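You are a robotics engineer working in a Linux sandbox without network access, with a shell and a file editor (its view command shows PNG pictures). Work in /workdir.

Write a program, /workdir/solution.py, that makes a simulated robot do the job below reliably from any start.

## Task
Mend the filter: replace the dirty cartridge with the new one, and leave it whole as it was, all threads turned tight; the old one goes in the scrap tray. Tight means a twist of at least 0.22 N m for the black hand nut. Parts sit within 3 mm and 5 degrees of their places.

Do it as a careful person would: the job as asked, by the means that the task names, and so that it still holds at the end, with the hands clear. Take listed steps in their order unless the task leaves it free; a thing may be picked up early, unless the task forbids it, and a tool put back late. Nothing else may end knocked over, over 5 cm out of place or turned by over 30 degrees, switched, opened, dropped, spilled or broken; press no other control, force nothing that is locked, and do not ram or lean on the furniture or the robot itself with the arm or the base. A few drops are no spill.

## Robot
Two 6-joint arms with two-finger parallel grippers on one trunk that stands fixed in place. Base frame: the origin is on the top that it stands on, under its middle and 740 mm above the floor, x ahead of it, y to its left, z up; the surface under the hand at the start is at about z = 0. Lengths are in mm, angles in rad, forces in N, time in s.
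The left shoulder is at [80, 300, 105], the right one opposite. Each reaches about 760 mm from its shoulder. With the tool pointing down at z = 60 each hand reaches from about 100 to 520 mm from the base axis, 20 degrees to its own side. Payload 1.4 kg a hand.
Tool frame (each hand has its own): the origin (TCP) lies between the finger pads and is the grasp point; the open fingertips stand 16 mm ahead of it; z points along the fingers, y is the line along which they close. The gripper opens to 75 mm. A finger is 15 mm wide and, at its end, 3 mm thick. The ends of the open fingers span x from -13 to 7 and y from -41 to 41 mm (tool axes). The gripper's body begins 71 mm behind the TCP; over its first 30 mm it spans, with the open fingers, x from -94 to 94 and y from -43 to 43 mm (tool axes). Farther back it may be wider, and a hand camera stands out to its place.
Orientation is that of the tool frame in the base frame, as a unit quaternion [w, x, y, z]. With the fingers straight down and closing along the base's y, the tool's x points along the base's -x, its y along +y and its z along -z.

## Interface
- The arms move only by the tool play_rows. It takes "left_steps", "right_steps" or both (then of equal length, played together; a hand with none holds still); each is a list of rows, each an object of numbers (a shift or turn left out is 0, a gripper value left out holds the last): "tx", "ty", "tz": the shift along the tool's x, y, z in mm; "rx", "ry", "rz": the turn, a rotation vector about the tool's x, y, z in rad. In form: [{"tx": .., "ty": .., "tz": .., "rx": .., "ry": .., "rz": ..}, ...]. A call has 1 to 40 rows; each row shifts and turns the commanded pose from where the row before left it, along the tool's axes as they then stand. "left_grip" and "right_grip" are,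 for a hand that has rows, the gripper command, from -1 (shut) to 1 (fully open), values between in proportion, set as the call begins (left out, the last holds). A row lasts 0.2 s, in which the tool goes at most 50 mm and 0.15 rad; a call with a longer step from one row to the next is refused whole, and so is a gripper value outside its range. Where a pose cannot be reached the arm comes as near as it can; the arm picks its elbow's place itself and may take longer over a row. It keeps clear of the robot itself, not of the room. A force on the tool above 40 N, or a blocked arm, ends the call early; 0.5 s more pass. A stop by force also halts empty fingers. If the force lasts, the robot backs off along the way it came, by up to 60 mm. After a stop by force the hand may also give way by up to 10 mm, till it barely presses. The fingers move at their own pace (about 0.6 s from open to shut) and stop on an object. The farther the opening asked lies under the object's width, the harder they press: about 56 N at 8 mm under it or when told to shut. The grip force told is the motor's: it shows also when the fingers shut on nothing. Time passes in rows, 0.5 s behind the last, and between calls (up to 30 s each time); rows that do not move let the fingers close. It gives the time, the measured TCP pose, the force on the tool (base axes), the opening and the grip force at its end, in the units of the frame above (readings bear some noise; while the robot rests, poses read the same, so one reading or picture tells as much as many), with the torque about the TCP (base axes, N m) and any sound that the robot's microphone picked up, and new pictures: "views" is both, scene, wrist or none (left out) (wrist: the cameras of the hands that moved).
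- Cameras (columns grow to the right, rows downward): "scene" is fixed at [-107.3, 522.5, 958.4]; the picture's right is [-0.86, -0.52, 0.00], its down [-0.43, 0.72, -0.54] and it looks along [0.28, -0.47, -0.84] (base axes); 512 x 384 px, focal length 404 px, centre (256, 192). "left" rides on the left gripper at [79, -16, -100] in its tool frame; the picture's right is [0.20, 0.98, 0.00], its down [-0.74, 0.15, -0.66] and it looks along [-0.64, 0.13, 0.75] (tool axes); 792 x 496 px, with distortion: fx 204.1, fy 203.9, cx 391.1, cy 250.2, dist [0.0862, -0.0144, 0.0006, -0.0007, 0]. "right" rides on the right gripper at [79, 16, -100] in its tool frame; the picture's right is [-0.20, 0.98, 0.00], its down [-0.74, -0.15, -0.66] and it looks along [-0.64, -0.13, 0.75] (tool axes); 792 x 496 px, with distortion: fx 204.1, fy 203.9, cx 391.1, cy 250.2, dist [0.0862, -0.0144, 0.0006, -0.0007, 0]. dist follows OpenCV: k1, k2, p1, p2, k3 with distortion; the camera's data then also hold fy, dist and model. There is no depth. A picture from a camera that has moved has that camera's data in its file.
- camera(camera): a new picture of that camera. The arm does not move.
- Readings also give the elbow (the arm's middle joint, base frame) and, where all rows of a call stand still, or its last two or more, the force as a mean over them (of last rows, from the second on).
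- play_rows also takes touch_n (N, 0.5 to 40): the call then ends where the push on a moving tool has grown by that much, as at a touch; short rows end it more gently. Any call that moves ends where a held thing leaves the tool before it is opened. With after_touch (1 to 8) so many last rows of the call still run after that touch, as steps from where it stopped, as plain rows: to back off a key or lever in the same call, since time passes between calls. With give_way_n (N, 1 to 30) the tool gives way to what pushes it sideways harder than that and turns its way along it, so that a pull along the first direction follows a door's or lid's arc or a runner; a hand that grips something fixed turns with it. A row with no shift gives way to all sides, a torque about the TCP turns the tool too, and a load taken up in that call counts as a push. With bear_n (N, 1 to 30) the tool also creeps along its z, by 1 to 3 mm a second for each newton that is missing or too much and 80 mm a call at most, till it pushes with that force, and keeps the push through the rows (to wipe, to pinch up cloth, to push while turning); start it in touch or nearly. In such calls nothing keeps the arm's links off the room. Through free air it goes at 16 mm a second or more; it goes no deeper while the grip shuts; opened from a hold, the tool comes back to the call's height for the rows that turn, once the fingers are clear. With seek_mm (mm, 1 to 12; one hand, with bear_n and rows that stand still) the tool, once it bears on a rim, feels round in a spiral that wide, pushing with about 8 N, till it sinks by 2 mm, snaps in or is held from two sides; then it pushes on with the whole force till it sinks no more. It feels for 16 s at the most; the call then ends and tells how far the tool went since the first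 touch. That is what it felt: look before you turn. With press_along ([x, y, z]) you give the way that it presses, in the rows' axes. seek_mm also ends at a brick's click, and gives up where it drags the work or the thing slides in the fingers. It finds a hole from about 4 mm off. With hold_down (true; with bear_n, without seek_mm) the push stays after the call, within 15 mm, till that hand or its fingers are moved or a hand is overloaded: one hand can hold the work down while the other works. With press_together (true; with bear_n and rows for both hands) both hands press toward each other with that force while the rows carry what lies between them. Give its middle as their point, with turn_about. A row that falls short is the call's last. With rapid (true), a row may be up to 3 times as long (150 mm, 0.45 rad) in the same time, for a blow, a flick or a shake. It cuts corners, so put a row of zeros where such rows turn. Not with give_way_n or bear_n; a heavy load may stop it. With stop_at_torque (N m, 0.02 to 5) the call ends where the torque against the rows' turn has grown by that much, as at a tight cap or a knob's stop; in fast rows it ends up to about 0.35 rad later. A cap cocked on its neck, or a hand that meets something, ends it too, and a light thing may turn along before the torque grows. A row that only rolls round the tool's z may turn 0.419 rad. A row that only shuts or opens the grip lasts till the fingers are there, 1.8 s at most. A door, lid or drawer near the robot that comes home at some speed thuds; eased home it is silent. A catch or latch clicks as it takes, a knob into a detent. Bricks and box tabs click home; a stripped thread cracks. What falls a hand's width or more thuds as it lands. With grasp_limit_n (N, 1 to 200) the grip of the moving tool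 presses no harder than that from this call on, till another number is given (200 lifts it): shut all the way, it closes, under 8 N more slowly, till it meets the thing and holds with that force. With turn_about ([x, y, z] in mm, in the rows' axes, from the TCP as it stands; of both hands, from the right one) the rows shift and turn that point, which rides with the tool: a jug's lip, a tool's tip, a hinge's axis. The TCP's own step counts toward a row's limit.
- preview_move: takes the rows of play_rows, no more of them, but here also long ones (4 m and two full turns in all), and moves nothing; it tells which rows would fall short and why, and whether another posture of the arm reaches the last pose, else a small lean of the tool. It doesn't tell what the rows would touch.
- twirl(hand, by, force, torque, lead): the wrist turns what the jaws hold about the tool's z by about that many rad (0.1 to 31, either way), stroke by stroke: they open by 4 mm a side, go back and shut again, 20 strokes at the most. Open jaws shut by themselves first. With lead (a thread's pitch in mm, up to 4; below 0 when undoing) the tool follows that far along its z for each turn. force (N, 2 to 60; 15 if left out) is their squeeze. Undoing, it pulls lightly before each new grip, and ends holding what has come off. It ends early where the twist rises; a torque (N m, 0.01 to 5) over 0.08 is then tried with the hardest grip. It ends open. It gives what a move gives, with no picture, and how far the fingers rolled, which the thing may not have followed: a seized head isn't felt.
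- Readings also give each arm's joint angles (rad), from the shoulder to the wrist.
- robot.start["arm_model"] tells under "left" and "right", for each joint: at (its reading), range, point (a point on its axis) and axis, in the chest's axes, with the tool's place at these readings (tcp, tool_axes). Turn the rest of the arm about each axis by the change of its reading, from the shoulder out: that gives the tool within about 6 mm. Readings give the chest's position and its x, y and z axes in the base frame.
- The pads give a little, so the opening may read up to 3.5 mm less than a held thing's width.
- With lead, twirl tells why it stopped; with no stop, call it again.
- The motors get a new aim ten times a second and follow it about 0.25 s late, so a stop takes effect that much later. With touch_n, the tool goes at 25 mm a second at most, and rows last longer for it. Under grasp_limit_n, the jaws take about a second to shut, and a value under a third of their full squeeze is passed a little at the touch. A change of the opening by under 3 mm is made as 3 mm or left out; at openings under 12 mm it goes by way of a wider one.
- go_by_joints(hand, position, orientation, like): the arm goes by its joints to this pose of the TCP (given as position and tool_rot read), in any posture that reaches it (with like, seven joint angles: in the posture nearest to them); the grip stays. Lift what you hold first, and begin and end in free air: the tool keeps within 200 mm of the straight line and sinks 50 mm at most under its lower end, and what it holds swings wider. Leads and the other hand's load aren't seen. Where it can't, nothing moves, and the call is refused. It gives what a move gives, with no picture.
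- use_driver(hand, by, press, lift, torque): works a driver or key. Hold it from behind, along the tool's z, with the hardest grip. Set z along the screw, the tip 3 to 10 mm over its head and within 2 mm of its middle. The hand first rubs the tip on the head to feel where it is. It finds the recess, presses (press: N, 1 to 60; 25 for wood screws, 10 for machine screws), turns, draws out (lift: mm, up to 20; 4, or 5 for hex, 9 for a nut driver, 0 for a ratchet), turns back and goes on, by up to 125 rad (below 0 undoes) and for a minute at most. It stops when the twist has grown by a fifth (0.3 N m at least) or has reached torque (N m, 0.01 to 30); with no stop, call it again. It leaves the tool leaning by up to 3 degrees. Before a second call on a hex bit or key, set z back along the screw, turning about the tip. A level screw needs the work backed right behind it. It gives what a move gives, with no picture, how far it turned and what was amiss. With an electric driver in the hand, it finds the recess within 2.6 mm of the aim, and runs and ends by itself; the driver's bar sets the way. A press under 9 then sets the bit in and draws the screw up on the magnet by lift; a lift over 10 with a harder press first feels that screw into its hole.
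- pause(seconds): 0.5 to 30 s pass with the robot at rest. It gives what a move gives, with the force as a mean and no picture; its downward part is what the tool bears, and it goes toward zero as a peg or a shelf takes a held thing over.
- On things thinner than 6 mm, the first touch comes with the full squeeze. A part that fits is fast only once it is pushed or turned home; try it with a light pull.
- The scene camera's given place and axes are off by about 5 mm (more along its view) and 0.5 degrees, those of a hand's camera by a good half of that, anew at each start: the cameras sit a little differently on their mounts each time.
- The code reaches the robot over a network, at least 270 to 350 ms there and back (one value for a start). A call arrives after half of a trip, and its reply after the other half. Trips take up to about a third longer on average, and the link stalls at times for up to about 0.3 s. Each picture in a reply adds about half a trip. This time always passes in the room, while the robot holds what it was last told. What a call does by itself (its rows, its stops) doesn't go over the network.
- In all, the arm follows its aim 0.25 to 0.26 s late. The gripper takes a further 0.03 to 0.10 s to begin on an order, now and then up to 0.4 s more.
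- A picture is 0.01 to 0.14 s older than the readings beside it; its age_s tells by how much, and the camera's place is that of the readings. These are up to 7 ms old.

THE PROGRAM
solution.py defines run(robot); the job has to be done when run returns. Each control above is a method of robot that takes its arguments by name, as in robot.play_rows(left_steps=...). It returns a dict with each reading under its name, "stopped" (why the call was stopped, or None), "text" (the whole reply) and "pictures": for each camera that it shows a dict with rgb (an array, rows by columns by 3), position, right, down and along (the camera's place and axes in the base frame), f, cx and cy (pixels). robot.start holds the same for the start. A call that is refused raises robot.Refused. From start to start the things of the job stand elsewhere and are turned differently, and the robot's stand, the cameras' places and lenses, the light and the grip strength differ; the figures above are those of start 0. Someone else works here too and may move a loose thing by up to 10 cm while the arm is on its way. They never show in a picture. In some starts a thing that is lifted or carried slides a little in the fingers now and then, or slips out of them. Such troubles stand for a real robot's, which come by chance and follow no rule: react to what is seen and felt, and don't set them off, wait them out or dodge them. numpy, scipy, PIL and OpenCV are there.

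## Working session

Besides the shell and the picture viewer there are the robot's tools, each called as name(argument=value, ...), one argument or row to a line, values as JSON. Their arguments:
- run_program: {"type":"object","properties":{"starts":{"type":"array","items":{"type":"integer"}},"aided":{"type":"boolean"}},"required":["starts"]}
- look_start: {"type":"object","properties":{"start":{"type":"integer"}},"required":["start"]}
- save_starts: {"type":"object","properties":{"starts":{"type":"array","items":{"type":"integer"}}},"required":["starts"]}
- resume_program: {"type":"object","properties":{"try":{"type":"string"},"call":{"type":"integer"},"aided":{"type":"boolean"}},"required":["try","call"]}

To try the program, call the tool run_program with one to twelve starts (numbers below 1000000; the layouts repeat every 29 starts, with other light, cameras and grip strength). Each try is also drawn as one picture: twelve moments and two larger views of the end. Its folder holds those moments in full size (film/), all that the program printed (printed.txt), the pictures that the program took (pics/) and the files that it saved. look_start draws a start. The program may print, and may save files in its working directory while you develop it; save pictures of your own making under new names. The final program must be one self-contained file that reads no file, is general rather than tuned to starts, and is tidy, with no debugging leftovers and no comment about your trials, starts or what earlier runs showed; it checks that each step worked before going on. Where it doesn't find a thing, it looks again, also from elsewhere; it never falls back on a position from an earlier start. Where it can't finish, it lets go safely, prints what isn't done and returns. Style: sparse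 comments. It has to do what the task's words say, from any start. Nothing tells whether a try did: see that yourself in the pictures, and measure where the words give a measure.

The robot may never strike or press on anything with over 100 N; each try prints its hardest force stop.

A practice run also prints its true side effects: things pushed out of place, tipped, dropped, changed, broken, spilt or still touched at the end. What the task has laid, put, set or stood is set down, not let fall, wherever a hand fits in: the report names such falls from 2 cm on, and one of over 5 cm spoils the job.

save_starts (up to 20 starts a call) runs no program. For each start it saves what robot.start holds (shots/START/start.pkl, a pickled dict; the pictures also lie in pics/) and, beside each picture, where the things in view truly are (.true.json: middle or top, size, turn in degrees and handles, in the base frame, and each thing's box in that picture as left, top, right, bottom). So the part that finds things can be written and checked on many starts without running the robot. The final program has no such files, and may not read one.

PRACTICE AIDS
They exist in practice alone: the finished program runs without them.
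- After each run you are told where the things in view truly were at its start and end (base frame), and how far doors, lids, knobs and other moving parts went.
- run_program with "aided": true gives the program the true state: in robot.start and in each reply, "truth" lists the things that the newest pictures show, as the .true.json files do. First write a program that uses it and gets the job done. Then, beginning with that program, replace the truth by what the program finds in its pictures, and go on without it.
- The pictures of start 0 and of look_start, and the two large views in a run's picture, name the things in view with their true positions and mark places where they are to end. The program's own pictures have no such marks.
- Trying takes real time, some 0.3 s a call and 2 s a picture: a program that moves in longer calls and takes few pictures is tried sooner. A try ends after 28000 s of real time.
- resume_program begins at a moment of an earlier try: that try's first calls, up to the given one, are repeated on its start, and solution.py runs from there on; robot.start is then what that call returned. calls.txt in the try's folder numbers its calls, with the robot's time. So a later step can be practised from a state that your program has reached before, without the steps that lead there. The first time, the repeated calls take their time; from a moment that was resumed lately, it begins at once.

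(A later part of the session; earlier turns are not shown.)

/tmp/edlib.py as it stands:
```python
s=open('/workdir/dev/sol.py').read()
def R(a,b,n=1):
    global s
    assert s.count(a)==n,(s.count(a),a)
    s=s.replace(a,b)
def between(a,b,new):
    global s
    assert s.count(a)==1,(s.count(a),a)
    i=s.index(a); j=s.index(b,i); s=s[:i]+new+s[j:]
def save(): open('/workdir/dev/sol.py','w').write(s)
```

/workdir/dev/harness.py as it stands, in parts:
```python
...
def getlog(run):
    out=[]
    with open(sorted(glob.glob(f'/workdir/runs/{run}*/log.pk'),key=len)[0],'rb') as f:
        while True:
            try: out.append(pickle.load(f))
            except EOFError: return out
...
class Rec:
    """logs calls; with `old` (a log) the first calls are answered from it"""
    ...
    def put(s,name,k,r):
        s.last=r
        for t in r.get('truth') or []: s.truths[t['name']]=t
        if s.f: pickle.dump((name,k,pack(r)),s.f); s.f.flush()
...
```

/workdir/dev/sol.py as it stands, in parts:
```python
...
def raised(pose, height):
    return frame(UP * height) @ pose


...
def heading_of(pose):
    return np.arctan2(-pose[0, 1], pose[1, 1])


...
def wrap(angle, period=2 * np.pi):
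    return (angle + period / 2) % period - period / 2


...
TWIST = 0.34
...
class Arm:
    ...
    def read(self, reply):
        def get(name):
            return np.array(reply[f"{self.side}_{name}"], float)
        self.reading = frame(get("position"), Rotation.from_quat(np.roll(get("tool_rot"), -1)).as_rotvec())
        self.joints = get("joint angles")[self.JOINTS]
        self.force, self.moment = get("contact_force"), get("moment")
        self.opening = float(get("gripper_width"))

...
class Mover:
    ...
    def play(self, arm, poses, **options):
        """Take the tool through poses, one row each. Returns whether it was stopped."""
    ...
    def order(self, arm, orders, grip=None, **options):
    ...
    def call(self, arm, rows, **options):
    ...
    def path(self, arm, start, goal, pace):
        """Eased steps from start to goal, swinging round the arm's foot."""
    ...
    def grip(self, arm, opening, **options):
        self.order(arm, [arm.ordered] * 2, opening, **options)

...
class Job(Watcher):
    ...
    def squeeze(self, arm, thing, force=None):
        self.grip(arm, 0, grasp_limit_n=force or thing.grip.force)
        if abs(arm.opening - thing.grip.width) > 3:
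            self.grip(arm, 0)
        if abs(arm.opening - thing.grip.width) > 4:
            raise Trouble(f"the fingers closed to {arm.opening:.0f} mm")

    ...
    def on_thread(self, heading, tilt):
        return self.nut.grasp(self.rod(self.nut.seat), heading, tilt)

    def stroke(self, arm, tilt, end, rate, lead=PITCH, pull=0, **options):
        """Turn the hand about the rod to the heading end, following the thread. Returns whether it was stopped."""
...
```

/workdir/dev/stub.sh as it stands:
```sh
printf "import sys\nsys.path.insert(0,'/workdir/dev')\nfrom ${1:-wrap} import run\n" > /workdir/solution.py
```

resume_program(
  try="020_start3",
  call=399,
  aided=true,
)

```text
start 3: the program ran to its end; ended at 1175 s after 79 calls; force stops 0; side effects: none; picture: runs/022_start3/film.png
truly, at the start (base frame, mm): water filter base middle [233.0, -69.0, 76.0], turned -93.0 degrees; cartridge middle [294.0, -233.0, 45.0], turned 136.0 degrees; clear filter housing middle [214.0, -105.0, 87.0], turned -93.0 degrees; black hand nut middle [214.0, -105.0, 153.0], turned -93.0 degrees; dirty cartridge middle [214.0, -105.0, 75.0], turned -93.0 degrees; scrap top [255.0, 230.0, 4.0], turned -90.0 degrees; leaflet middle [540.0, -188.0, 133.0], turned -80.0 degrees; scrap tray middle [255.0, 230.0, 15.0], turned -90.0 degrees
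truly, at the end (base frame, mm): water filter base middle [226.0, -77.0, 76.0], turned -102.0 degrees; cartridge middle [202.0, -110.0, 75.0], turned -166.0 degrees; clear filter housing middle [202.0, -109.0, 87.0], turned -100.0 degrees; black hand nut middle [201.0, -110.0, 152.0], turned -129.0 degrees; dirty cartridge middle [259.0, 228.0, 49.0], turned -64.0 degrees; scrap top [255.0, 230.0, 4.0], turned -90.0 degrees; scrap tray middle [255.0, 230.0, 15.0], turned -90.0 degrees; leaflet middle [540.0, -188.0, 133.0], turned -80.0 degrees
0.23 -0.13] w 34.0
#### undo hand -10.4 nut -93.0 base -89.0 rel -4.0 M [ 0.02  0.17 -0.1 ] w 34.0
#### undo hand -6.3 nut -89.0 base -89.0 rel 0.0 M [-0.02  0.13 -0.11] w 34.0
#### undo hand -2.4 nut -85.0 base -89.0 rel 4.0 M [-0.04  0.11 -0.09] w 34.0
#### undo hand 2.0 nut -80.0 base -89.0 rel 9.0 M [-0.04  0.23 -0.04] w 34.0
#### undo hand 6.4 nut -76.0 base -89.0 rel 13.0 M [-0.15 -0.09 -0.06] w 34.0
#### undo hand 10.1 nut -72.0 base -89.0 rel 17.0 M [-0.05 -0.11 -0.09] w 34.0
#### undo hand 15.1 nut -67.0 base -89.0 rel 22.0 M [-0.05  0.13  0.03] w 34.0
#### undo hand 18.1 nut -64.0 base -89.0 rel 25.0 M [ 0.08  0.09 -0.03] w 34.0
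#### undo hand 22.7 nut -60.0 base -89.0 rel 29.0 M [-0.23 -0.34 -0.08] w 34.0
#### undo hand 27.0 nut -55.0 base -89.0 rel 34.0 M [-0.07 -0.42 -0.02] w 34.0
#### undo hand 31.0 nut -52.0 base -89.0 rel 37.0 M [ 0.14 -0.34 -0.05] w 34.0
#### do hand 27.0 nut -56.0 base -89.0 rel 33.0 M [0.09 0.19 0.09] w 34.0
#### do hand 22.9 nut -60.0 base -89.0 rel 29.0 M [-0.2  -0.01  0.03] w 34.0
#### do hand 19.0 nut -64.0 base -89.0 rel 25.0 M [-0.2  -0.03  0.01] w 34.0
#### do hand 14.6 nut -68.0 base -89.0 rel 21.0 M [-0.25  0.2   0.03] w 34.0
#### do hand 10.4 nut -72.0 base -89.0 rel 17.0 M [0.22 0.38 0.08] w 34.0
#### do hand 6.3 nut -77.0 base -89.0 rel 12.0 M [0.38 0.27 0.06] w 34.0
#### do hand 2.7 nut -80.0 base -89.0 rel 9.0 M [-0.19  0.26  0.09] w 34.0
#### do hand -1.2 nut -84.0 base -89.0 rel 5.0 M [-0.21  0.08  0.1 ] w 34.0
#### do hand -4.7 nut -88.0 base -89.0 rel 1.0 M [-0.19  0.01  0.12] w 34.0
#### do hand -9.2 nut -92.0 base -89.0 rel -3.0 M [0.33 0.26 0.15] w 34.0
#### do hand -12.2 nut -95.0 base -89.0 rel -6.0 M [-0.1   0.14  0.17] w 34.0
#### do hand -16.6 nut -99.0 base -89.0 rel -10.0 M [0.1  0.07 0.16] w 34.0
#### do hand -20.6 nut -103.0 base -91.0 rel -12.0 M [0.43 0.1  0.25] w 34.0
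#### do hand -24.2 nut -107.0 base -92.0 rel -15.0 M [0.37 0.1  0.27] w 34.0
#### do hand -28.0 nut -110.0 base -94.0 rel -16.0 M [0.37 0.16 0.33] w 34.0
#### do hand -31.6 nut -114.0 base -94.0 rel -20.0 M [0.42 0.08 0.35] w 34.0
#### do hand -35.8 nut -118.0 base -97.0 rel -21.0 M [-0.02  0.11  0.29] w 34.0
#### do hand -38.9 nut -121.0 base -97.0 rel -24.0 M [-0.14  0.12  0.42] w 34.0
#### do hand -42.8 nut -125.0 base -99.0 rel -26.0 M [0.17 0.04 0.4 ] w 34.0
#### do hand -47.0 nut -129.0 base -102.0 rel -27.0 M [-0.34  0.21  0.32] w 34.0
#### open hand -49.2 nut -129.0 base -102.0 rel -27.0 M [-0.04  0.    0.06] w 75.0
```

```bash
cd /workdir; head -12 runs/022_start3/printed.txt; grep -h "The nut is tight" -B12 runs/019_start{1,6,8,15}/printed.txt | sed 's/.*\] h/h/' | cut -c1-90; ls runs/013_start0; grep -n "" runs/013_start0/printed.txt | tail -70 | cut -c1-200
```

```text
#### tight hand 4.5 nut -109.0 base -89.0 rel -20.0 M [-0.05 -0.03  0.14] w 34.0
#### open hand 3.9 nut -109.0 base -89.0 rel -20.0 M [-0.02  0.05  0.06] w 47.1
#### free hand -28.2 nut -109.0 base -89.0 rel -20.0 M [0.03 0.02 0.  ] w 47.1
#### undo hand -26.6 nut -109.0 base -89.0 rel -20.0 M [-0.18 -0.1  -0.27] w 34.0
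#### undo hand -23.3 nut -106.0 base -89.0 rel -17.0 M [ 0.32  0.16 -0.21] w 34.0
#### undo hand -19.1 nut -102.0 base -89.0 rel -13.0 M [ 0.34  0.21 -0.18] w 34.0
#### undo hand -15.1 nut -98.0 base -89.0 rel -9.0 M [ 0.27  0.23 -0.13] w 34.0
#### undo hand -10.4 nut -93.0 base -89.0 rel -4.0 M [ 0.02  0.17 -0.1 ] w 34.0
#### undo hand -6.3 nut -89.0 base -89.0 rel 0.0 M [-0.02  0.13 -0.11] w 34.0
#### undo hand -2.4 nut -85.0 base -89.0 rel 4.0 M [-0.04  0.11 -0.09] w 34.0
#### undo hand 2.0 nut -80.0 base -89.0 rel 9.0 M [-0.04  0.23 -0.04] w 34.0
#### undo hand 6.4 nut -76.0 base -89.0 rel 13.0 M [-0.15 -0.09 -0.06] w 34.0
h0.52 F [ 3.1 -0.6  1.8] M [0.19 0.38 0.06] w 34.0 49.9 
h0.49 F [ 2.6 -1.3  1.8] M [0.09 0.15 0.15] w 34.0 50.0 
h0.44 F [ 3.5 -1.1  0.3] M [0.15 0.36 0.26] w 34.0 50.6 
h0.39 F [ 4.  -1.   0.5] M [0.05 0.08 0.21] w 34.0 50.1 
h0.34 F [ 3.3 -0.8  0.9] M [0.1  0.14 0.27] w 34.0 50.5 
h0.30 F [1.8 0.4 1.2] M [0.09 0.01 0.33] w 34.0 49.9 
h0.25 F [ 0.7 -1.7  0.1] M [0.14 0.11 0.38] w 34.0 50.4 
h0.19 F [ 2.3 -0.6  2.5] M [0.21 0.19 0.35] w 34.0 49.9 
h0.14 F [1.5 0.1 3.7] M [-0.19 -0.14  0.32] w 34.0 49.8 
h0.09 F [-0.9 -2.7  4.2] M [0.32 0.11 0.31] w 34.0 50.0 
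h0.06 F [-2.6 -2.3  0.3] M [ 0.17 -0.06  0.48] w 34.0 50.4 
h0.02 F [-0.8  0.3  2.9] M [-0.3  -0.29  0.53] w 34.0 49.9 
The nut is tight at about 0.48 N m
--
h0.51 F [1.8 1.4 1.7] M [-0.03  0.01  0.01] w 47.4 0.0 
h0.52 F [-1.5 -0.7  0.9] M [ 0.13 -0.11 -0.03] w 34.9 42.0 
h0.48 F [2.5 1.5 3. ] M [-0.01  0.08  0.16] w 34.9 41.5 
h0.44 F [2.7 1.7 1.6] M [-0.01  0.01  0.18] w 34.9 41.9 
h0.40 F [ 1.3  1.2 -0.4] M [-0.02 -0.13  0.29] w 34.9 41.4 
h0.35 F [ 0.4  0.3 -0.3] M [-0.03 -0.17  0.28] w 34.9 41.4 
h0.29 F [ 0.6 -0.6  0.3] M [ 0.   -0.03  0.19] w 34.6 40.1 
h0.24 F [2.8 1.9 1.5] M [-0.01  0.28  0.25] w 34.6 38.9 
h0.18 F [1.5 0.9 0.2] M [0.05 0.38 0.24] w 34.2 37.9 
h0.15 F [2.3 0.5 0.1] M [-0.02 -0.06  0.32] w 34.2 37.1 
h0.10 F [ 1.1 -1.9  0.1] M [0.04 0.3  0.42] w 34.2 37.5 
h0.05 F [3.2 1.4 0.9] M [0.05 0.32 0.41] w 34.2 37.5 
The nut is tight at about 0.39 N m
--
h0.81 F [ 0.4  1.3 -1.1] M [-0.04  0.01 -0.04] w 47.0 0.0 
h0.52 F [ 1.1 -3.2  1.8] M [ 0.03 -0.03  0.05] w 47.0 0.0 
h0.51 F [-2.   1.5 -0.4] M [ 0.24 -0.13  0.04] w 34.9 41.6 
h0.48 F [-2.   3.   0.2] M [-0.22 -0.02  0.09] w 34.9 41.6 
h0.44 F [-0.8  0.8  0.3] M [-0.09 -0.02  0.22] w 34.9 41.4 
h0.39 F [-0.8 -1.5  4.5] M [-0.06  0.05  0.28] w 34.9 41.0 
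h0.35 F [ 1.4 -1.6  3.8] M [-0.13  0.07  0.22] w 34.6 39.8 
h0.28 F [-1.3  2.8  0.6] M [-0.09 -0.04  0.17] w 34.2 39.0 
h0.24 F [-0.8 -0.9  4.2] M [0.14 0.03 0.33] w 34.2 37.3 
h0.20 F [ 0.3 -2.6  4.4] M [ 0.2  -0.04  0.39] w 34.2 37.2 
h0.16 F [-0.1 -1.6  4.9] M [0.17 0.03 0.45] w 34.2 36.9 
h0.11 F [ 0.  -1.1  4.6] M [0.04 0.   0.46] w 34.2 36.9 
The nut is tight at about 0.41 N m
--
h0.51 F [-1.2 -2.7  3.8] M [ 0.32 -0.18  0.02] w 34.3 43.6 
h0.48 F [-0.5  0.4  1.6] M [-0.21  0.09  0.14] w 34.3 44.4 
h0.43 F [-1.2 -2.3  0.5] M [-0.04 -0.02  0.23] w 34.3 43.5 
h0.39 F [-1.7 -2.   1.7] M [-0.06  0.17  0.2 ] w 34.3 42.5 
h0.34 F [-0.3 -1.6  2.3] M [-0.15  0.09  0.28] w 34.3 42.7 
h0.29 F [-0.2 -1.5  0.4] M [-0.14  0.08  0.26] w 34.3 43.2 
h0.25 F [-1.4 -0.7  0. ] M [-0.14  0.06  0.34] w 34.3 42.2 
h0.20 F [-0.4  1.5  0. ] M [-0.18  0.11  0.37] w 33.9 42.1 
h0.15 F [-1.6 -1.3 -0.1] M [ 0.15 -0.21  0.58] w 33.9 41.9 
h0.09 F [-1.8 -0.9  0.2] M [ 0.08 -0.16  0.37] w 33.9 42.5 
h0.05 F [-1.9  2.2  0.3] M [-0.08 -0.17  0.57] w 33.9 41.9 
h0.01 F [-1.9 -1.9  0.3] M [ 0.14 -0.19  0.58] w 33.9 42.1 
The nut is tight at about 0.50 N m
calls.txt
ck_seated.pkl
film
film.png
log.pk
pics
printed.txt
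solution.py
72:478 t1096 r 20 {'stop_at_torque': 0.15} p [193.6 -87.9 165.1] lag [ 0.2 -1.   0.7] [0.1 0.2 1. ] F [ 0.7 -1.8 -0.8] M [-0.33 -0.02  0.09] w 34.7 21.2 
73:    nut 37.0 [144.0, 161.0] base -84.0 [210.0, -48.0, 76.0] housing -82.0
74:480 t1098 r 2 {'right_grip': 0.22666666666666657} p [194.4 -87.  165.1] lag [ 1.1 -0.2  0.7] [0.2 0.3 0.4] F [ 0.8 -1.2  0.4] M [-0.01 -0.02  0.03] w 46.0 0.1 
75:481 t1103 r 20  p [201.7 -90.9 165. ] lag [ 2.2 -0.4  0.6] [ 0.   0.  -0.5] F [1.2 1.3 1.8] M [-0.02 -0.01 -0.09] w 46.0 0.1 
76:482 t1104 r 2  p [200.2 -91.2 164.7] lag [ 2.  -0.8  0.7] [ 0.   0.1 -0.3] F [0.8 0.9 0.5] M [ 0.03 -0.02  0.03] w 46.0 0.1 
77:483 t1106 r 2 {'right_grip': -1.0} p [199.8 -91.5 164.6] lag [ 0.2 -0.8  0.2] [-0.  -0.   0.3] F [ 0.  -0.4 -0.6] M [ 0.    0.07 -0.03] w 34.3 20.4 
78:484 t1108 r 20 {'stop_at_torque': 0.15} p [198.9 -91.9 164.7] lag [ 7.1 -5.4  1. ] [-4.5 -7.3 99.8] F [-2.1 -2.4  0.4] M [ 0.12 -0.29 -0.11] w 34.3 20.9 stopped in row 4 (right hand): the torque gr
79:    nut 23.0 [144.0, 161.0] base -84.0 [210.0, -48.0, 76.0] housing -82.0
80:CHECKPOINT seated after call 485
81:0.7673165599256997
82:486 t1111 r 2 {'right_grip': 0.22666666666666657} p [199.2 -92.1 164.7] lag [ 0.6 -1.   0.3] [-0.2 -0.2  0.1] F [-0.8 -0.4 -0.8] M [ 0.01 -0.05 -0.04] w 46.4 0.1 
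83:487 t1116 r 20  p [198.9 -92.2 164.4] lag [ 1.  -1.1  0. ] [-0.3 -0.1  1.2] F [0.7 1.2 1.1] M [ 0.03 -0.02  0.04] w 46.4 0.0 
84:488 t1117 r 2  p [198.1 -91.4 164.9] lag [ 0.6 -1.   0.7] [-0.4 -0.3  1.1] F [0.9 0.  0. ] M [-0.07 -0.02  0.01] w 46.4 0.0 
85:489 t1118 r 2 {'grasp_limit_n': 40, 'right_grip': -1.0} p [198.2 -91.1 164.9] lag [ 0.2 -0.   0.6] [-0.1 -0.3  0.2] F [ 0.8 -0.6  1.7] M [0.02 0.03 0.11] w 34.7 37.2 
86:490 t1120 r 3  p [198.3 -91.4 164.8] lag [ 0.5 -0.3  0.6] [ 0.1 -0.4  1.3] F [1.3 0.9 1.7] M [-0.06 -0.12  0.16] w 34.7 36.8 
87:    nut 21.0 [144.0, 161.0] base -84.0 [210.0, -48.0, 76.0] housing -82.0
88:492 t1123 r 3  p [198.5 -91.6 164.8] lag [ 0.9 -0.5  0.6] [-0.2 -0.3  1.9] F [1.1 1.2 2.1] M [-0.08 -0.24  0.18] w 34.7 36.5 
89:    nut 19.0 [144.0, 161.0] base -84.0 [210.0, -48.0, 76.0] housing -82.0
90:494 t1126 r 3  p [197.8 -91.2 164.5] lag [ 0.4 -0.1  0.3] [ 0.  -0.5  2. ] F [-0.1 -2.7  1.6] M [ 0.08 -0.12  0.34] w 34.7 36.7 
91:    nut 16.0 [144.0, 161.0] base -84.0 [210.0, -48.0, 76.0] housing -82.0
92:496 t1128 r 3  p [197.7 -91.4 164.8] lag [ 0.5 -0.3  0.6] [-0.3 -0.6  2.1] F [-0.1  1.   1.4] M [ 0.07 -0.28  0.34] w 34.7 36.9 
93:    nut 13.0 [144.0, 161.0] base -84.0 [210.0, -48.0, 76.0] housing -82.0
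94:498 t1131 r 3  p [197.4 -91.2 164.9] lag [ 0.4 -0.1  0.6] [-0.3 -0.5  2.7] F [1.4 0.  0.1] M [0.1  0.11 0.39] w 34.7 36.9 
95:    nut 11.0 [144.0, 161.0] base -84.0 [210.0, -48.0, 76.0] housing -82.0
96:500 t1134 r 3  p [197.1 -91.1 164.9] lag [ 0.3 -0.1  0.6] [-0.4 -0.7  2.8] F [ 0.6 -1.2 -1. ] M [0.04 0.07 0.43] w 34.7 36.5 
97:    nut 8.0 [144.0, 161.0] base -84.0 [210.0, -48.0, 76.0] housing -82.0
98:502 t1136 r 3  p [197.2 -91.3 164.8] lag [ 0.6 -0.3  0.5] [-0.4 -0.8  3. ] F [ 0.8 -3.6  0. ] M [ 0.1  -0.09  0.49] w 34.7 36.6 
99:    nut 6.0 [144.0, 161.0] base -84.0 [210.0, -48.0, 76.0] housing -82.0
100:504 t1139 r 3  p [197.  -91.4 164.8] lag [ 0.7 -0.5  0.6] [-0.3 -0.7  3.2] F [ 2.8 -0.7  2.9] M [0.07 0.23 0.57] w 34.7 37.1 
101:    nut 3.0 [144.0, 161.0] base -84.0 [210.0, -48.0, 76.0] housing -82.0
102:506 t1142 r 3  p [196.8 -91.2 164.7] lag [ 0.7 -0.4  0.5] [-0.4 -0.7  3.6] F [2.5 0.1 2.4] M [0.12 0.18 0.59] w 34.7 36.8 
103:    nut 1.0 [144.0, 161.0] base -85.0 [211.0, -48.0, 76.0] housing -82.0
104:508 t1144 r 3  p [196.9 -91.1 164.7] lag [ 1.  -0.4  0.4] [-0.6 -0.9  3.6] F [2.3 0.  3. ] M [0.1  0.17 0.63] w 34.7 37.0 
105:    nut -1.0 [144.0, 161.0] base -85.0 [211.0, -48.0, 76.0] housing -83.0
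106:510 t1147 r 3  p [196.8 -91.5 164.7] lag [ 1.1 -0.9  0.4] [-0.6 -0.8  3.8] F [ 2.  -0.3  0.8] M [0.03 0.15 0.66] w 34.7 37.7 
107:    nut -2.0 [144.0, 161.0] base -85.0 [211.0, -48.0, 76.0] housing -83.0
108:512 t1150 r 3  p [196.2 -91.4 164.7] lag [ 0.7 -0.8  0.5] [-0.4 -0.9  3.4] F [1.5 0.4 0.4] M [-0.07 -0.08  0.52] w 34.7 33.8 
109:    nut -2.0 [144.0, 161.0] base -85.0 [211.0, -48.0, 76.0] housing -83.0
110:514 t1152 r 3  p [196.6 -90.5 165. ] lag [ 1.2 -0.1  0.8] [-0.2 -0.8  2.9] F [1.6 1.3 0.6] M [-0.11 -0.11  0.48] w 34.7 33.5 
111:    nut -3.0 [144.0, 161.0] base -85.0 [211.0, -48.0, 76.0] housing -83.0
112:516 t1155 r 3  p [196.4 -90.1 165.1] lag [1.2 0.1 1. ] [-0.1 -1.   2.8] F [3.4 1.3 1.5] M [-0.09 -0.07  0.42] w 34.7 33.8 
113:    nut -3.0 [144.0, 161.0] base -85.0 [211.0, -48.0, 76.0] housing -83.0
114:518 t1158 r 3  p [196.6 -89.3 165.1] lag [1.5 0.8 0.9] [-0.1 -0.7  2.1] F [2.3 1.1 1.9] M [-0.04  0.04  0.37] w 34.7 32.8 
115:    nut -3.0 [144.0, 161.0] base -85.0 [211.0, -48.0, 76.0] housing -83.0
116:520 t1160 r 3  p [196.2 -88.9 164.9] lag [1.4 1.1 0.7] [-0.1 -0.8  2.2] F [ 2.1 -0.2  0.9] M [0.19 0.18 0.34] w 34.3 31.6 
117:    nut -4.0 [144.0, 161.0] base -85.0 [211.0, -48.0, 76.0] housing -83.0
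118:522 t1163 r 3  p [196.7 -88.5 164.7] lag [2.  1.3 0.7] [ 0.2 -0.9  2. ] F [4.1 0.3 2.6] M [0.14 0.24 0.34] w 34.3 29.9 
119:    nut -4.0 [144.0, 161.0] base -85.0 [211.0, -48.0, 76.0] housing -83.0
120:524 t1166 r 3  p [196.6 -88.  165. ] lag [2.  1.7 1. ] [-0.1 -1.1  2.7] F [4.1 1.5 1. ] M [0.   0.17 0.43] w 33.9 29.4 
121:    nut -4.0 [144.0, 161.0] base -86.0 [211.0, -49.0, 76.0] housing -84.0
122:526 t1168 r 3  p [196.6 -88.1 165. ] lag [2.2 1.4 0.9] [-0.1 -1.2  3.6] F [2.9 0.7 1.2] M [0.17 0.07 0.59] w 33.9 29.2 
123:    nut -6.0 [144.0, 161.0] base -87.0 [211.0, -49.0, 76.0] housing -84.0
124:528 t1172 r 3  p [197.2 -88.7 164.9] lag [3.  0.6 0.8] [-0.2 -1.   3.1] F [-0.3 -1.8 -0.7] M [ 0.04 -0.14  0.54] w 33.9 32.5 
125:    nut -8.0 [144.0, 161.0] base -88.0 [212.0, -49.0, 76.0] housing -86.0
126:530 t1174 r 3  p [196.6 -88.8 164.9] lag [2.4 0.4 0.8] [-0.3 -1.4  3.9] F [1.9 0.8 4. ] M [-0.15  0.03  0.59] w 33.9 32.6 
127:    nut -9.0 [144.0, 161.0] base -89.0 [212.0, -50.0, 76.0] housing -87.0
128:532 t1177 r 3  p [195.8 -88.4 164.9] lag [1.7 0.6 0.7] [-0.6 -1.   3.3] F [ 0.  -1.9 -0.4] M [-0.16 -0.09  0.53] w 33.9 33.0 
129:    nut -12.0 [144.0, 161.0] base -92.0 [213.0, -51.0, 76.0] housing -90.0
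130:534 t1180 r 3  p [194.8 -89.  165. ] lag [ 0.8 -0.2  0.8] [-0.6 -0.9  3.5] F [1.  1.9 2.6] M [-0.29  0.08  0.58] w 33.9 33.7 
131:    nut -15.0 [144.0, 161.0] base -94.0 [213.0, -52.0, 76.0] housing -91.0
132:536 t1182 r 3  p [195.  -89.1 164.9] lag [ 1.2 -0.5  0.7] [-0.7 -0.8  4.1] F [ 2.3 -1.7 -0.1] M [-0.06  0.    0.67] w 33.9 33.3 
133:    nut -17.0 [144.0, 161.0] base -95.0 [214.0, -52.0, 76.0] housing -93.0
134:538 t1185 r 3  p [193.6 -88.9 164.6] lag [-0.2 -0.4  0.4] [-0.8 -0.7  4. ] F [2.1 1.  4.4] M [-0.26  0.14  0.67] w 33.9 33.8 
135:    nut -19.0 [144.0, 161.0] base -97.0 [214.0, -53.0, 76.0] housing -95.0
136:540 t1188 r 3  p [194.2 -89.4 164.6] lag [ 0.4 -1.1  0.4] [-0.7 -1.   4.5] F [1.8 0.7 4.4] M [-0.42  0.04  0.66] w 33.9 34.2 
137:    nut -21.0 [144.0, 161.0] base -98.0 [215.0, -54.0, 76.0] housing -96.0
138:542 t1190 r 3  p [194.1 -89.1 164.6] lag [ 0.5 -1.1  0.4] [-0.7 -0.8  4.3] F [1.4 1.6 3.8] M [-0.25 -0.04  0.71] w 33.9 34.1 
139:    nut -24.0 [144.0, 161.0] base -101.0 [216.0, -54.0, 76.0] housing -98.0
140:544 t1193 r 2 {'right_grip': 0.22666666666666657} p [193.2 -86.8 164.4] lag [-0.4  1.2  0.3] [ 0.4 -0.3  0.4] F [0.8 1.2 0.7] M [0.03 0.02 0.07] w 46.0 0.1 
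141:    nut -24.0 [144.0, 161.0] base -101.0 [216.0, -54.0, 76.0] housing -98.0
```

```bash
cd /workdir; cat > /tmp/tw.py <<'EOF'
import sys; sys.path.insert(0,'/workdir/dev')
from harness import *
L=getlog(sys.argv[1]); T={}
side=sys.argv[2]
for n,(name,k,r) in enumerate(L):
    T.update({t['name']:t for t in r.get('truth') or []})
    if n>=int(sys.argv[3]):
        print(n,'%.1f'%r['time'],len(k.get(side+'_steps',[])),'V' if 'views' in k else ' ','F',np.array(r[side+'_contact_force']),'M',np.array(r[side+'_moment']),*(['rel',(T['black hand nut']['yaw']-T['water filter base']['yaw']+180)%360-180,'base',T['water filter base']['yaw'],T['water filter base']['centre'][:2]] if 'views' in k else []))
EOF
python /tmp/tw.py 022_start3 right 398
```

```text
398 1035.6 3   F [ 3.1 -0.5  4.1] M [-0.1   0.26  0.42]
399 1037.1 3   F [ 1.7 -1.5  3.4] M [-0.1   0.06  0.45]
400 1068.1 1 V F [-1.  -1.8  3.4] M [-0.05 -0.03  0.14] rel -20.0 base -89.0 [226.0, -73.0]
401 1069.8 2   F [ 0.  -1.5  1. ] M [-0.05  0.01  0.04]
402 1070.8 1 V F [-0.2 -1.4  1. ] M [-0.02  0.05  0.06] rel -20.0 base -89.0 [226.0, -73.0]
403 1073.3 7   F [-0.4 -2.4 -3.6] M [0.07 0.02 0.06]
404 1075.1 4   F [-1.8 -3.  -1.4] M [ 0.01 -0.02 -0.08]
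405 1076.1 1 V F [-0.9 -1.4 -0.5] M [0.03 0.02 0.  ] rel -20.0 base -89.0 [226.0, -73.0]
406 1078.0 2   F [1.1 4.8 0.1] M [-0.31 -0.03  0.01]
407 1079.4 3   F [0.3 3.9 3.4] M [-0.39 -0.06 -0.32]
408 1080.4 1 V F [-0.5  2.8  2. ] M [-0.18 -0.1  -0.27] rel -20.0 base -89.0 [225.0, -73.0]
409 1082.1 3   F [0.4 1.5 0.1] M [ 0.19 -0.1  -0.33]
410 1083.1 1 V F [ 1.   1.7 -0.5] M [ 0.32  0.16 -0.21] rel -17.0 base -89.0 [225.0, -73.0]
411 1084.8 3   F [ 0.3  0.8 -0.2] M [ 0.26  0.14 -0.25]
412 1085.8 1 V F [2.  0.4 0.6] M [ 0.34  0.21 -0.18] rel -13.0 base -89.0 [225.0, -73.0]
413 1087.5 3   F [0.9 1.  1.6] M [ 0.24  0.23 -0.18]
414 1088.5 1 V F [1.5 0.  1. ] M [ 0.27  0.23 -0.13] rel -9.0 base -89.0 [225.0, -73.0]
415 1090.2 3   F [-0.8  0.5  3.4] M [-0.03  0.09 -0.14]
416 1091.3 1 V F [0.1 1.  4.1] M [ 0.02  0.17 -0.1 ] rel -4.0 base -89.0 [225.0, -73.0]
417 1093.0 3   F [1.  1.7 0. ] M [ 0.01  0.11 -0.13]
418 1094.1 1 V F [1.7 1.8 0.9] M [-0.02  0.13 -0.11] rel 0.0 base -89.0 [225.0, -73.0]
419 1095.7 3   F [1.2 1.9 0. ] M [ 0.01  0.08 -0.09]
420 1096.8 1 V F [1.2 1.7 0.7] M [-0.04  0.11 -0.09] rel 4.0 base -89.0 [225.0, -73.0]
421 1098.4 3   F [ 2.1  0.4 -0.2] M [-0.08  0.27 -0.04]
422 1099.5 1 V F [ 1.6  0.2 -0.7] M [-0.04  0.23 -0.04] rel 9.0 base -89.0 [225.0, -73.0]
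423 1101.1 3   F [ 0.8  2.2 -0.4] M [-0.22  0.16 -0.11]
424 1102.2 1 V F [-0.2  0.8  0.5] M [-0.15 -0.09 -0.06] rel 13.0 base -89.0 [225.0, -73.0]
425 1103.8 3   F [-1.2 -1.  -1. ] M [-0.14 -0.08 -0.09]
426 1104.9 1 V F [-0.8 -0.4  0.8] M [-0.05 -0.11 -0.09] rel 17.0 base -89.0 [225.0, -73.0]
427 1106.5 3   F [2.5 0.9 0.6] M [0.1  0.07 0.07]
428 1107.6 1 V F [1.9 1.5 0. ] M [-0.05  0.13  0.03] rel 22.0 base -89.0 [225.0, -73.0]
429 1109.2 3   F [-0.4 -1.3 -0.2] M [ 0.07  0.12 -0.05]
430 1110.2 1 V F [-0.8 -0.5 -0.6] M [ 0.08  0.09 -0.03] rel 25.0 base -89.0 [225.0, -73.0]
431 1111.9 3   F [-0.2  1.4 -0.1] M [-0.25  0.08 -0.14]
432 1113.0 1 V F [-1.2  1.8  0.5] M [-0.23 -0.34 -0.08] rel 29.0 base -89.0 [225.0, -73.0]
433 1114.5 3   F [-4.4  0.8 -0.6] M [-0.15 -0.42 -0.05]
434 1115.6 1 V F [-2.9  0.8 -0.3] M [-0.07 -0.42 -0.02] rel 34.0 base -89.0 [225.0, -73.0]
435 1117.3 3   F [-0.7  1.   0.4] M [ 0.1  -0.41 -0.04]
436 1118.4 1 V F [-0.5  0.7 -0.7] M [ 0.14 -0.34 -0.05] rel 37.0 base -89.0 [225.0, -73.0]
437 1120.0 3   F [1.4 0.2 0.6] M [0.18 0.17 0.1 ]
438 1121.1 1 V F [ 1.5  1.4 -0.3] M [0.09 0.19 0.09] rel 33.0 base -89.0 [225.0, -73.0]
439 1122.7 3   F [1.9 3.  0.1] M [-0.26 -0.07  0.04]
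440 1123.8 1 V F [1.8 2.3 0.7] M [-0.2  -0.01  0.03] rel 29.0 base -89.0 [225.0, -73.0]
441 1125.4 3   F [3.2 1.8 0.4] M [-0.27  0.04  0.02]
442 1126.4 1 V F [2.6 1.2 0. ] M [-0.2  -0.03  0.01] rel 25.0 base -89.0 [225.0, -73.0]
443 1128.1 3   F [3.5 1.3 2.3] M [-0.15  0.26  0.  ]
444 1129.1 1 V F [3.5 1.9 1. ] M [-0.25  0.2   0.03] rel 21.0 base -89.0 [225.0, -73.0]
445 1130.7 3   F [ 3.5  0.8 -1.3] M [0.27 0.31 0.1 ]
446 1131.8 1 V F [ 4.8  1.5 -0.6] M [0.22 0.38 0.08] rel 17.0 base -89.0 [225.0, -73.0]
447 1133.5 3   F [ 2.  -0.3 -3.9] M [0.36 0.22 0.05]
448 1134.5 1 V F [ 3.7  0.3 -2.9] M [0.38 0.27 0.06] rel 12.0 base -89.0 [225.0, -73.0]
449 1136.2 3   F [4.6 1.2 1.3] M [-0.13  0.32  0.08]
450 1137.2 1 V F [ 3.6  2.3 -0.6] M [-0.19  0.26  0.09] rel 9.0 base -89.0 [225.0, -73.0]
451 1138.8 3   F [ 1.6 -1.  -0.5] M [-0.14  0.21  0.1 ]
452 1139.9 1 V F [ 1.4 -0.6 -1.1] M [-0.21  0.08  0.1 ] rel 5.0 base -89.0 [225.0, -73.0]
453 1141.5 3   F [1.5 2.3 0.7] M [-0.27  0.02  0.11]
454 1142.5 1 V F [ 2.4  1.1 -0.4] M [-0.19  0.01  0.12] rel 1.0 base -89.0 [225.0, -73.0]
455 1144.2 3   F [ 3.8 -0.8  0.1] M [0.36 0.3  0.14]
456 1145.2 1 V F [ 3.9 -0.9  0.5] M [0.33 0.26 0.15] rel -3.0 base -89.0 [225.0, -73.0]
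457 1146.9 3   F [ 0.6 -0.2 -2. ] M [-0.23 -0.01  0.17]
458 1148.0 1 V F [ 0.9 -0.6 -1.8] M [-0.1   0.14  0.17] rel -6.0 base -89.0 [225.0, -73.0]
459 1149.6 3   F [ 1.3 -2.7 -2.8] M [0.18 0.15 0.21]
460 1150.7 1 V F [ 1.1 -2.9 -3.1] M [0.1  0.07 0.16] rel -10.0 base -89.0 [225.0, -73.0]
461 1152.4 3   F [ 2.  -3.5  0.2] M [0.39 0.25 0.36]
462 1153.4 1 V F [ 2.1 -2.1 -0.2] M [0.43 0.1  0.25] rel -12.0 base -91.0 [225.0, -74.0]
463 1155.0 3   F [ 2.2 -3.4 -0.4] M [0.4  0.16 0.31]
464 1156.1 1 V F [ 1.6 -3.5  0.1] M [0.37 0.1  0.27] rel -15.0 base -92.0 [225.0, -75.0]
465 1157.7 3   F [ 0.9 -3.1 -0.1] M [0.4  0.14 0.35]
466 1158.7 1 V F [ 0.7 -4.3 -1.2] M [0.37 0.16 0.33] rel -16.0 base -94.0 [225.0, -76.0]
467 1160.3 3   F [-0.3 -4.1  0.5] M [0.43 0.11 0.43]
468 1161.4 1 V F [ 0.7 -4.5 -0.5] M [0.42 0.08 0.35] rel -20.0 base -94.0 [225.0, -76.0]
469 1163.0 3   F [-0.5 -2.2  1.8] M [0.37 0.17 0.44]
470 1164.0 1 V F [-0.8 -2.   2.1] M [-0.02  0.11  0.29] rel -21.0 base -97.0 [225.0, -77.0]
471 1165.7 3   F [-0.9 -2.6  0.9] M [-0.14  0.21  0.46]
472 1166.7 1 V F [-0.5 -2.8  1.4] M [-0.14  0.12  0.42] rel -24.0 base -97.0 [225.0, -77.0]
473 1168.3 3   F [-1.7 -2.2  0.6] M [-0.15  0.09  0.41]
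474 1169.4 1 V F [ 0.1 -2.9 -2.6] M [0.17 0.04 0.4 ] rel -26.0 base -99.0 [225.0, -77.0]
475 1171.0 3   F [-1.4 -3.1 -0.6] M [ 0.2  -0.06  0.47]
476 1172.1 1 V F [-1.3 -1.5  1. ] M [-0.34  0.21  0.32] rel -27.0 base -102.0 [226.0, -77.0]
477 1174.1 2   F [0.2 0.4 0.1] M [-0.05  0.07  0.03]
478 1175.2 1 V F [-0.5 -0.6 -0.3] M [-0.04  0.    0.06] rel -27.0 base -102.0 [226.0, -77.0]
```

```bash
cd /workdir; cat > /tmp/by.py <<'EOF'
import sys,glob,os; sys.path.insert(0,'/workdir/dev')
from harness import *
for d in sorted(glob.glob('/workdir/runs/01[569]_*')+glob.glob('/workdir/runs/020_*')):
    L=getlog(os.path.basename(d)); seq=[]
    for n,(name,k,r) in enumerate(L):
        for t in r.get('truth') or []:
            if t['name']=='water filter base' and r['pictures']:
                v=(t['yaw'],*t['centre'][:2])
                if not seq or max(abs(a-b) for a,b in zip(v,seq[-1][1]))>1: seq.append((n,v))
    print(os.path.basename(d),[(n,*[int(a-b) for a,b in zip(v,seq[0][1])]) for n,v in seq[1:]])
EOF
python /tmp/by.py
cd /tmp; cat > e23.py <<'EOF'
from edlib import *
R("TWIST = 0.34","TWIST = 0.38")
between('''    def tighten(self''','''def run(robot)''','''    def tighten(self, arm, tilt, heading):
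        """Turn on by small steps till the twist is there, bearing down so that the filter stays put. False if the nut runs."""
        self.grip(arm, 47)
        self.stroke(arm, tilt, heading + 0.8, 0.13, lead=0)
        self.stroke(arm, tilt, heading + 0.5, 0.1, lead=0)
        friction = np.clip(arm.moment[2], 0.02, 0.15)
        self.squeeze(arm, self.nut, 45)
        twists, sink = np.zeros(1), 0
        for angle in heading + np.arange(0.45, -0.8, -0.05):
            sink = np.clip(sink + (12 - arm.force[2]) / 8, 0, 5)
            self.play(arm, [raised(self.on_thread(angle, tilt), -sink)] * 3)
            twists = np.r_[twists, arm.moment[2] - friction]
            if min(twists[-2:]) > TWIST or sum(twists > TWIST - 0.08) > 6:
                print(f"The nut is tight at about {twists[-2:].mean():.2f} N m")
                return True
            if len(twists) > 8 and max(twists[-3:]) < 0.12:
                break
        return False


''')
save()
EOF
python e23.py; cd /workdir; cat > dev/exp2.py <<'EOF'
import sys,importlib
import sol as new
sys.modules['sol']=importlib.import_module('sol_020')
import sol
from wrap import *
RUN,UPTO=eval(open('/workdir/dev/exp2.txt').read())
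class Job(Job):
    def mark(s): pass
    def debug(s,*a): pass
    def tighten(s,arm,tilt,heading):
        print('####')
        ok=new.Job.tighten(s,arm,tilt,heading)
        if not ok: return ok
        def show(tag):
            s.call(arm,[{}],views='wrist'); T=s.robot.truths
            print('     ',tag,'hand %.1f'%np.degrees(heading_of(arm.pose)-heading),'base',T['water filter base']['yaw'],T['water filter base']['centre'],'rel',(T['black hand nut']['yaw']-T['water filter base']['yaw']+180)%360-180)
        s.grip(arm,47); show('open')
        s.stroke(arm,tilt,heading-0.8,0.13,lead=0); s.stroke(arm,tilt,heading-0.5,0.1,lead=0)
        s.squeeze(arm,s.nut,45)
        for a in heading+np.arange(-0.45,0.35,0.07):
            s.play(arm,[raised(s.on_thread(a,tilt),-2)]*3); show('undo')
        raise End
sol.Job=Job
def run(robot):
    import io,contextlib,re
    f=io.StringIO()
    try:
        with contextlib.redirect_stdout(f): sol.run(Rec(robot,getlog(RUN),UPTO))
    except End: pass
    print(re.sub(r't\d+ . ','',f.getvalue().split('####',1)[1]).replace('\n      ',' '))
EOF
echo "'020_start3',386" > dev/exp2.txt
```

```text
015_start1 [(127, 2, -1, -1), (401, -2, -3, -4)]
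015_start10 []
015_start4 []
015_start6 []
016_start13 []
016_start15 []
016_start19 []
016_start24 []
016_start6 []
016_start8 []
019_start1 [(58, 3, -1, -1), (122, 5, -2, -1), (428, -3, -5, -6)]
019_start15 [(373, -3, 1, 0)]
019_start24 [(78, 2, -1, 0)]
019_start6 [(388, -2, 1, -1)]
019_start8 []
020_start1 [(56, 2, -1, -1), (121, 4, -2, -1), (444, 1, -2, -4)]
020_start20 []
020_start24 [(56, 2, -1, 0), (99, 4, -1, -1)]
020_start27 []
020_start3 [(81, 3, -4, -1), (104, 6, -7, -2), (402, 4, -7, -4)]
020_start8 []
```

resume_program(
  try="020_start3",
  call=386,
  aided=true,
)

```text
start 3: the program ran to its end; ended at 1109 s after 43 calls; force stops 0; side effects: wf nut is still touched; picture: runs/023_start3/film.png
truly, at the start (base frame, mm): water filter base middle [233.0, -69.0, 76.0], turned -93.0 degrees; cartridge middle [294.0, -233.0, 45.0], turned 136.0 degrees; clear filter housing middle [214.0, -105.0, 87.0], turned -93.0 degrees; black hand nut middle [214.0, -105.0, 153.0], turned -93.0 degrees; dirty cartridge middle [214.0, -105.0, 75.0], turned -93.0 degrees; scrap top [255.0, 230.0, 4.0], turned -90.0 degrees; leaflet middle [540.0, -188.0, 133.0], turned -80.0 degrees; scrap tray middle [255.0, 230.0, 15.0], turned -90.0 degrees
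truly, at the end (base frame, mm): water filter base middle [225.0, -71.0, 76.0], turned -87.0 degrees; cartridge middle [211.0, -109.0, 75.0], turned -151.0 degrees; clear filter housing middle [210.0, -109.0, 87.0], turned -85.0 degrees; black hand nut middle [210.0, -109.0, 153.0], turned -65.0 degrees; dirty cartridge middle [259.0, 228.0, 49.0], turned -64.0 degrees; scrap top [255.0, 230.0, 4.0], turned -90.0 degrees; scrap tray middle [255.0, 230.0, 15.0], turned -90.0 degrees; leaflet middle [540.0, -188.0, 133.0], turned -80.0 degrees
.   0.09 0.39] w 34.0 40.4 
399 3  p [ 210.9 -111.5  162.9] h0.12 F [-0.8 -3.9 12.1] M [-0.11  0.06  0.48] w 34.0 40.3 
400 3  p [ 210.4 -111.2  162.6] h0.07 F [-0.3 -3.2 13. ] M [-0.07  0.07  0.53] w 34.0 39.8 
The nut is tight at about 0.43 N m
401 2 {'grip': 0.25} p [ 209.1 -111.3  159.5] h0.02 F [ 0.  -0.6  1.5] M [0.01 0.01 0.05] w 47.1 0.1  open hand 1.2 base -87.0 [225.0, -71.0, 76.0] rel -23.0
403 7  p [ 207.8 -107.8  163.3] h-0.80 F [ 0.  -0.8 -1.9] M [ 0.   -0.02  0.02] w 47.1 0.0 
404 4  p [ 208.3 -110.3  163.2] h-0.51 F [-1.2 -0.7 -1.8] M [ 0.01 -0.01 -0.06] w 47.1 0.1 
405 2 {'grasp_limit_n': 45, 'grip': -1.0} p [ 208.8 -111.1  163.2] h-0.50 F [-0.6  3.5  4.3] M [-0.55 -0.08 -0.07] w 34.0 40.7 
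406 3  p [ 208.9 -111.2  162.8] h-0.48 F [-1.3  1.6  5.3] M [-0.36  0.04 -0.4 ] w 34.0 41.0  undo hand -26.9 base -87.0 [225.0, -71.0, 76.0] rel -22.0
408 3  p [ 208.6 -111.   162.7] h-0.41 F [-0.6 -0.4  4.1] M [ 0.11  0.03 -0.27] w 34.0 40.9  undo hand -23.3 base -87.0 [225.0, -71.0, 76.0] rel -19.0
410 3  p [ 208.5 -110.9  162.6] h-0.34 F [-2.  -2.9  0.3] M [ 0.35  0.08 -0.27] w 34.0 40.3  undo hand -19.2 base -87.0 [225.0, -71.0, 76.0] rel -16.0
412 3  p [ 208.9 -111.3  162.5] h-0.27 F [ 0.3 -0.5  5.5] M [ 0.17  0.16 -0.27] w 34.0 40.6  undo hand -15.0 base -87.0 [225.0, -71.0, 76.0] rel -11.0
414 3  p [ 209.1 -111.6  162.6] h-0.19 F [-1.1 -0.3  4.5] M [ 0.18 -0.13 -0.24] w 34.0 40.7  undo hand -10.6 base -87.0 [225.0, -71.0, 76.0] rel -7.0
416 3  p [ 209.1 -111.6  162.7] h-0.12 F [-0.2 -1.1  4.3] M [ 0.38  0.05 -0.19] w 34.0 40.9  undo hand -6.6 base -87.0 [225.0, -71.0, 76.0] rel -3.0
418 3  p [ 210.1 -112.   162.7] h-0.03 F [-2.2 -1.9 -0.8] M [ 0.25 -0.09 -0.09] w 34.0 40.5  undo hand -2.0 base -87.0 [225.0, -71.0, 76.0] rel 2.0
420 3  p [ 210.3 -112.1  162.7] h0.04 F [-1.9 -2.5  0.6] M [ 0.13 -0.24 -0.07] w 34.0 40.3  undo hand 2.1 base -87.0 [225.0, -71.0, 76.0] rel 6.0
422 3  p [ 210.8 -112.6  162.7] h0.12 F [-3.3 -2.  -0.1] M [ 0.13 -0.16 -0.06] w 34.0 41.0  undo hand 6.3 base -87.0 [225.0, -71.0, 76.0] rel 10.0
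424 3  p [ 210.7 -112.6  162.7] h0.18 F [1.2 1.3 3.9] M [-0.16  0.32 -0.03] w 34.0 40.4  undo hand 10.0 base -87.0 [225.0, -71.0, 76.0] rel 13.0
426 3  p [ 210.9 -112.7  162.7] h0.25 F [2.  0.6 4.5] M [-0.15  0.35 -0.06] w 34.0 40.6  undo hand 14.1 base -87.0 [225.0, -71.0, 76.0] rel 18.0
428 3  p [ 211.5 -112.9  162.5] h0.33 F [-1.1  1.2  1.6] M [-0.28 -0.07 -0.08] w 34.0 41.2  undo hand 18.6 base -87.0 [225.0, -71.0, 76.0] rel 22.0
```

```bash
cd /workdir; head -18 runs/023_start3/printed.txt | cut -c1-170
```

```text
387 2 {'grip': 0.25} p [ 209.3 -109.1  164.9] h-0.93 F [-0.1  0.8  1.5] M [-0.01  0.01 -0.04] w 46.9 0.0 
388 14  p [ 213.7 -112.6  164.2] h0.82 F [-1.4 -0.1 -2.4] M [ 0.01 -0.03 -0.04] w 46.9 0.0 
389 4  p [ 211.  -112.6  163.3] h0.52 F [ 1.2 -1.6  0.4] M [0.   0.02 0.07] w 46.9 0.0 
390 2 {'grasp_limit_n': 45, 'grip': -1.0} p [ 212.  -112.2  163.8] h0.52 F [-0.9 -0.2  0.2] M [-0.04 -0.35 -0.06] w 34.4 42.0 
391 3  p [ 211.6 -112.   163.5] h0.48 F [1.8 0.5 4.8] M [-0.08  0.28  0.22] w 34.4 42.2 
392 3  p [ 211.  -111.8  163.5] h0.43 F [ 0.8 -0.7  6.1] M [-0.02 -0.12  0.1 ] w 34.4 40.8 
393 3  p [ 211.  -111.9  163.2] h0.39 F [-0.5 -2.6 10.1] M [ 0.05 -0.14  0.14] w 34.2 41.2 
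394 3  p [ 210.8 -111.9  163.1] h0.34 F [ 2.4 -1.8 11.5] M [-0.11  0.32  0.29] w 34.2 40.9 
395 3  p [ 210.9 -111.8  163. ] h0.29 F [-3.1 -3.4  7.3] M [ 0.04 -0.2   0.12] w 34.2 40.3 
396 3  p [ 210.8 -111.6  162.9] h0.25 F [-1.6 -4.8 12.3] M [0.01 0.06 0.35] w 34.2 40.5 
397 3  p [ 210.7 -111.5  162.9] h0.20 F [ 0.8 -3.5 13.1] M [-0.08  0.29  0.35] w 34.0 40.3 
398 3  p [ 210.7 -111.3  163. ] h0.16 F [-0.5 -6.5  8.9] M [0.   0.09 0.39] w 34.0 40.4 
399 3  p [ 210.9 -111.5  162.9] h0.12 F [-0.8 -3.9 12.1] M [-0.11  0.06  0.48] w 34.0 40.3 
400 3  p [ 210.4 -111.2  162.6] h0.07 F [-0.3 -3.2 13. ] M [-0.07  0.07  0.53] w 34.0 39.8 
The nut is tight at about 0.43 N m
401 2 {'grip': 0.25} p [ 209.1 -111.3  159.5] h0.02 F [ 0.  -0.6  1.5] M [0.01 0.01 0.05] w 47.1 0.1  open hand 1.2 base -87.0 [225.0, -71.0, 76.0] rel -23.0
403 7  p [ 207.8 -107.8  163.3] h-0.80 F [ 0.  -0.8 -1.9] M [ 0.   -0.02  0.02] w 47.1 0.0 
```

```bash
cd /tmp; cat > e24.py <<'EOF'
from edlib import *
between('''        twists, sink = np.zeros(1), 0''','''def run(robot)''','''        twists, sink = np.zeros(1), 0
        for angle in heading + np.arange(0.45, -0.8, -0.05):
            sink = np.clip(sink + (12 - arm.force[2]) / 8, 0, 5)
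            self.play(arm, [raised(self.on_thread(angle, tilt), -sink)] * 3)
            twists = np.r_[twists, arm.moment[2] - friction]
            tight = min(twists[-2:]) > TWIST or sum(twists > TWIST - 0.08) > 6
            if tight or len(twists) > 8 and max(twists[-3:]) < 0.12:
                break
        self.order(arm, [arm.reading] * 2)
        if tight:
            print(f"The nut is tight at about {twists[-2:].mean():.2f} N m")
        return tight


''')
save()
EOF
python e24.py; cd /workdir; python - <<'EOF'
s=open('dev/wrap.py').read()
s=s.replace('''def run(robot):
    sol.run(Rec(robot))
''','''def run(robot):
    import contextlib
    try:
        with open('log.txt','w',buffering=1) as f, contextlib.redirect_stdout(f): sol.run(Rec(robot))
    finally: print(''.join(l for l in open('log.txt') if l.startswith(('Setback','The ','Gave')))[-900:])
''')
open('dev/wrap.py','w').write(s)
EOF
sh dev/stub.sh; cd dev; python mock.py 2 | head -1; cp sol.py sol_024.py
```

```text
## 2 calls 307 rows 3216 pics 76 room 0.04 gap 22 take off the nut [133.   6. 210.] 21s
```

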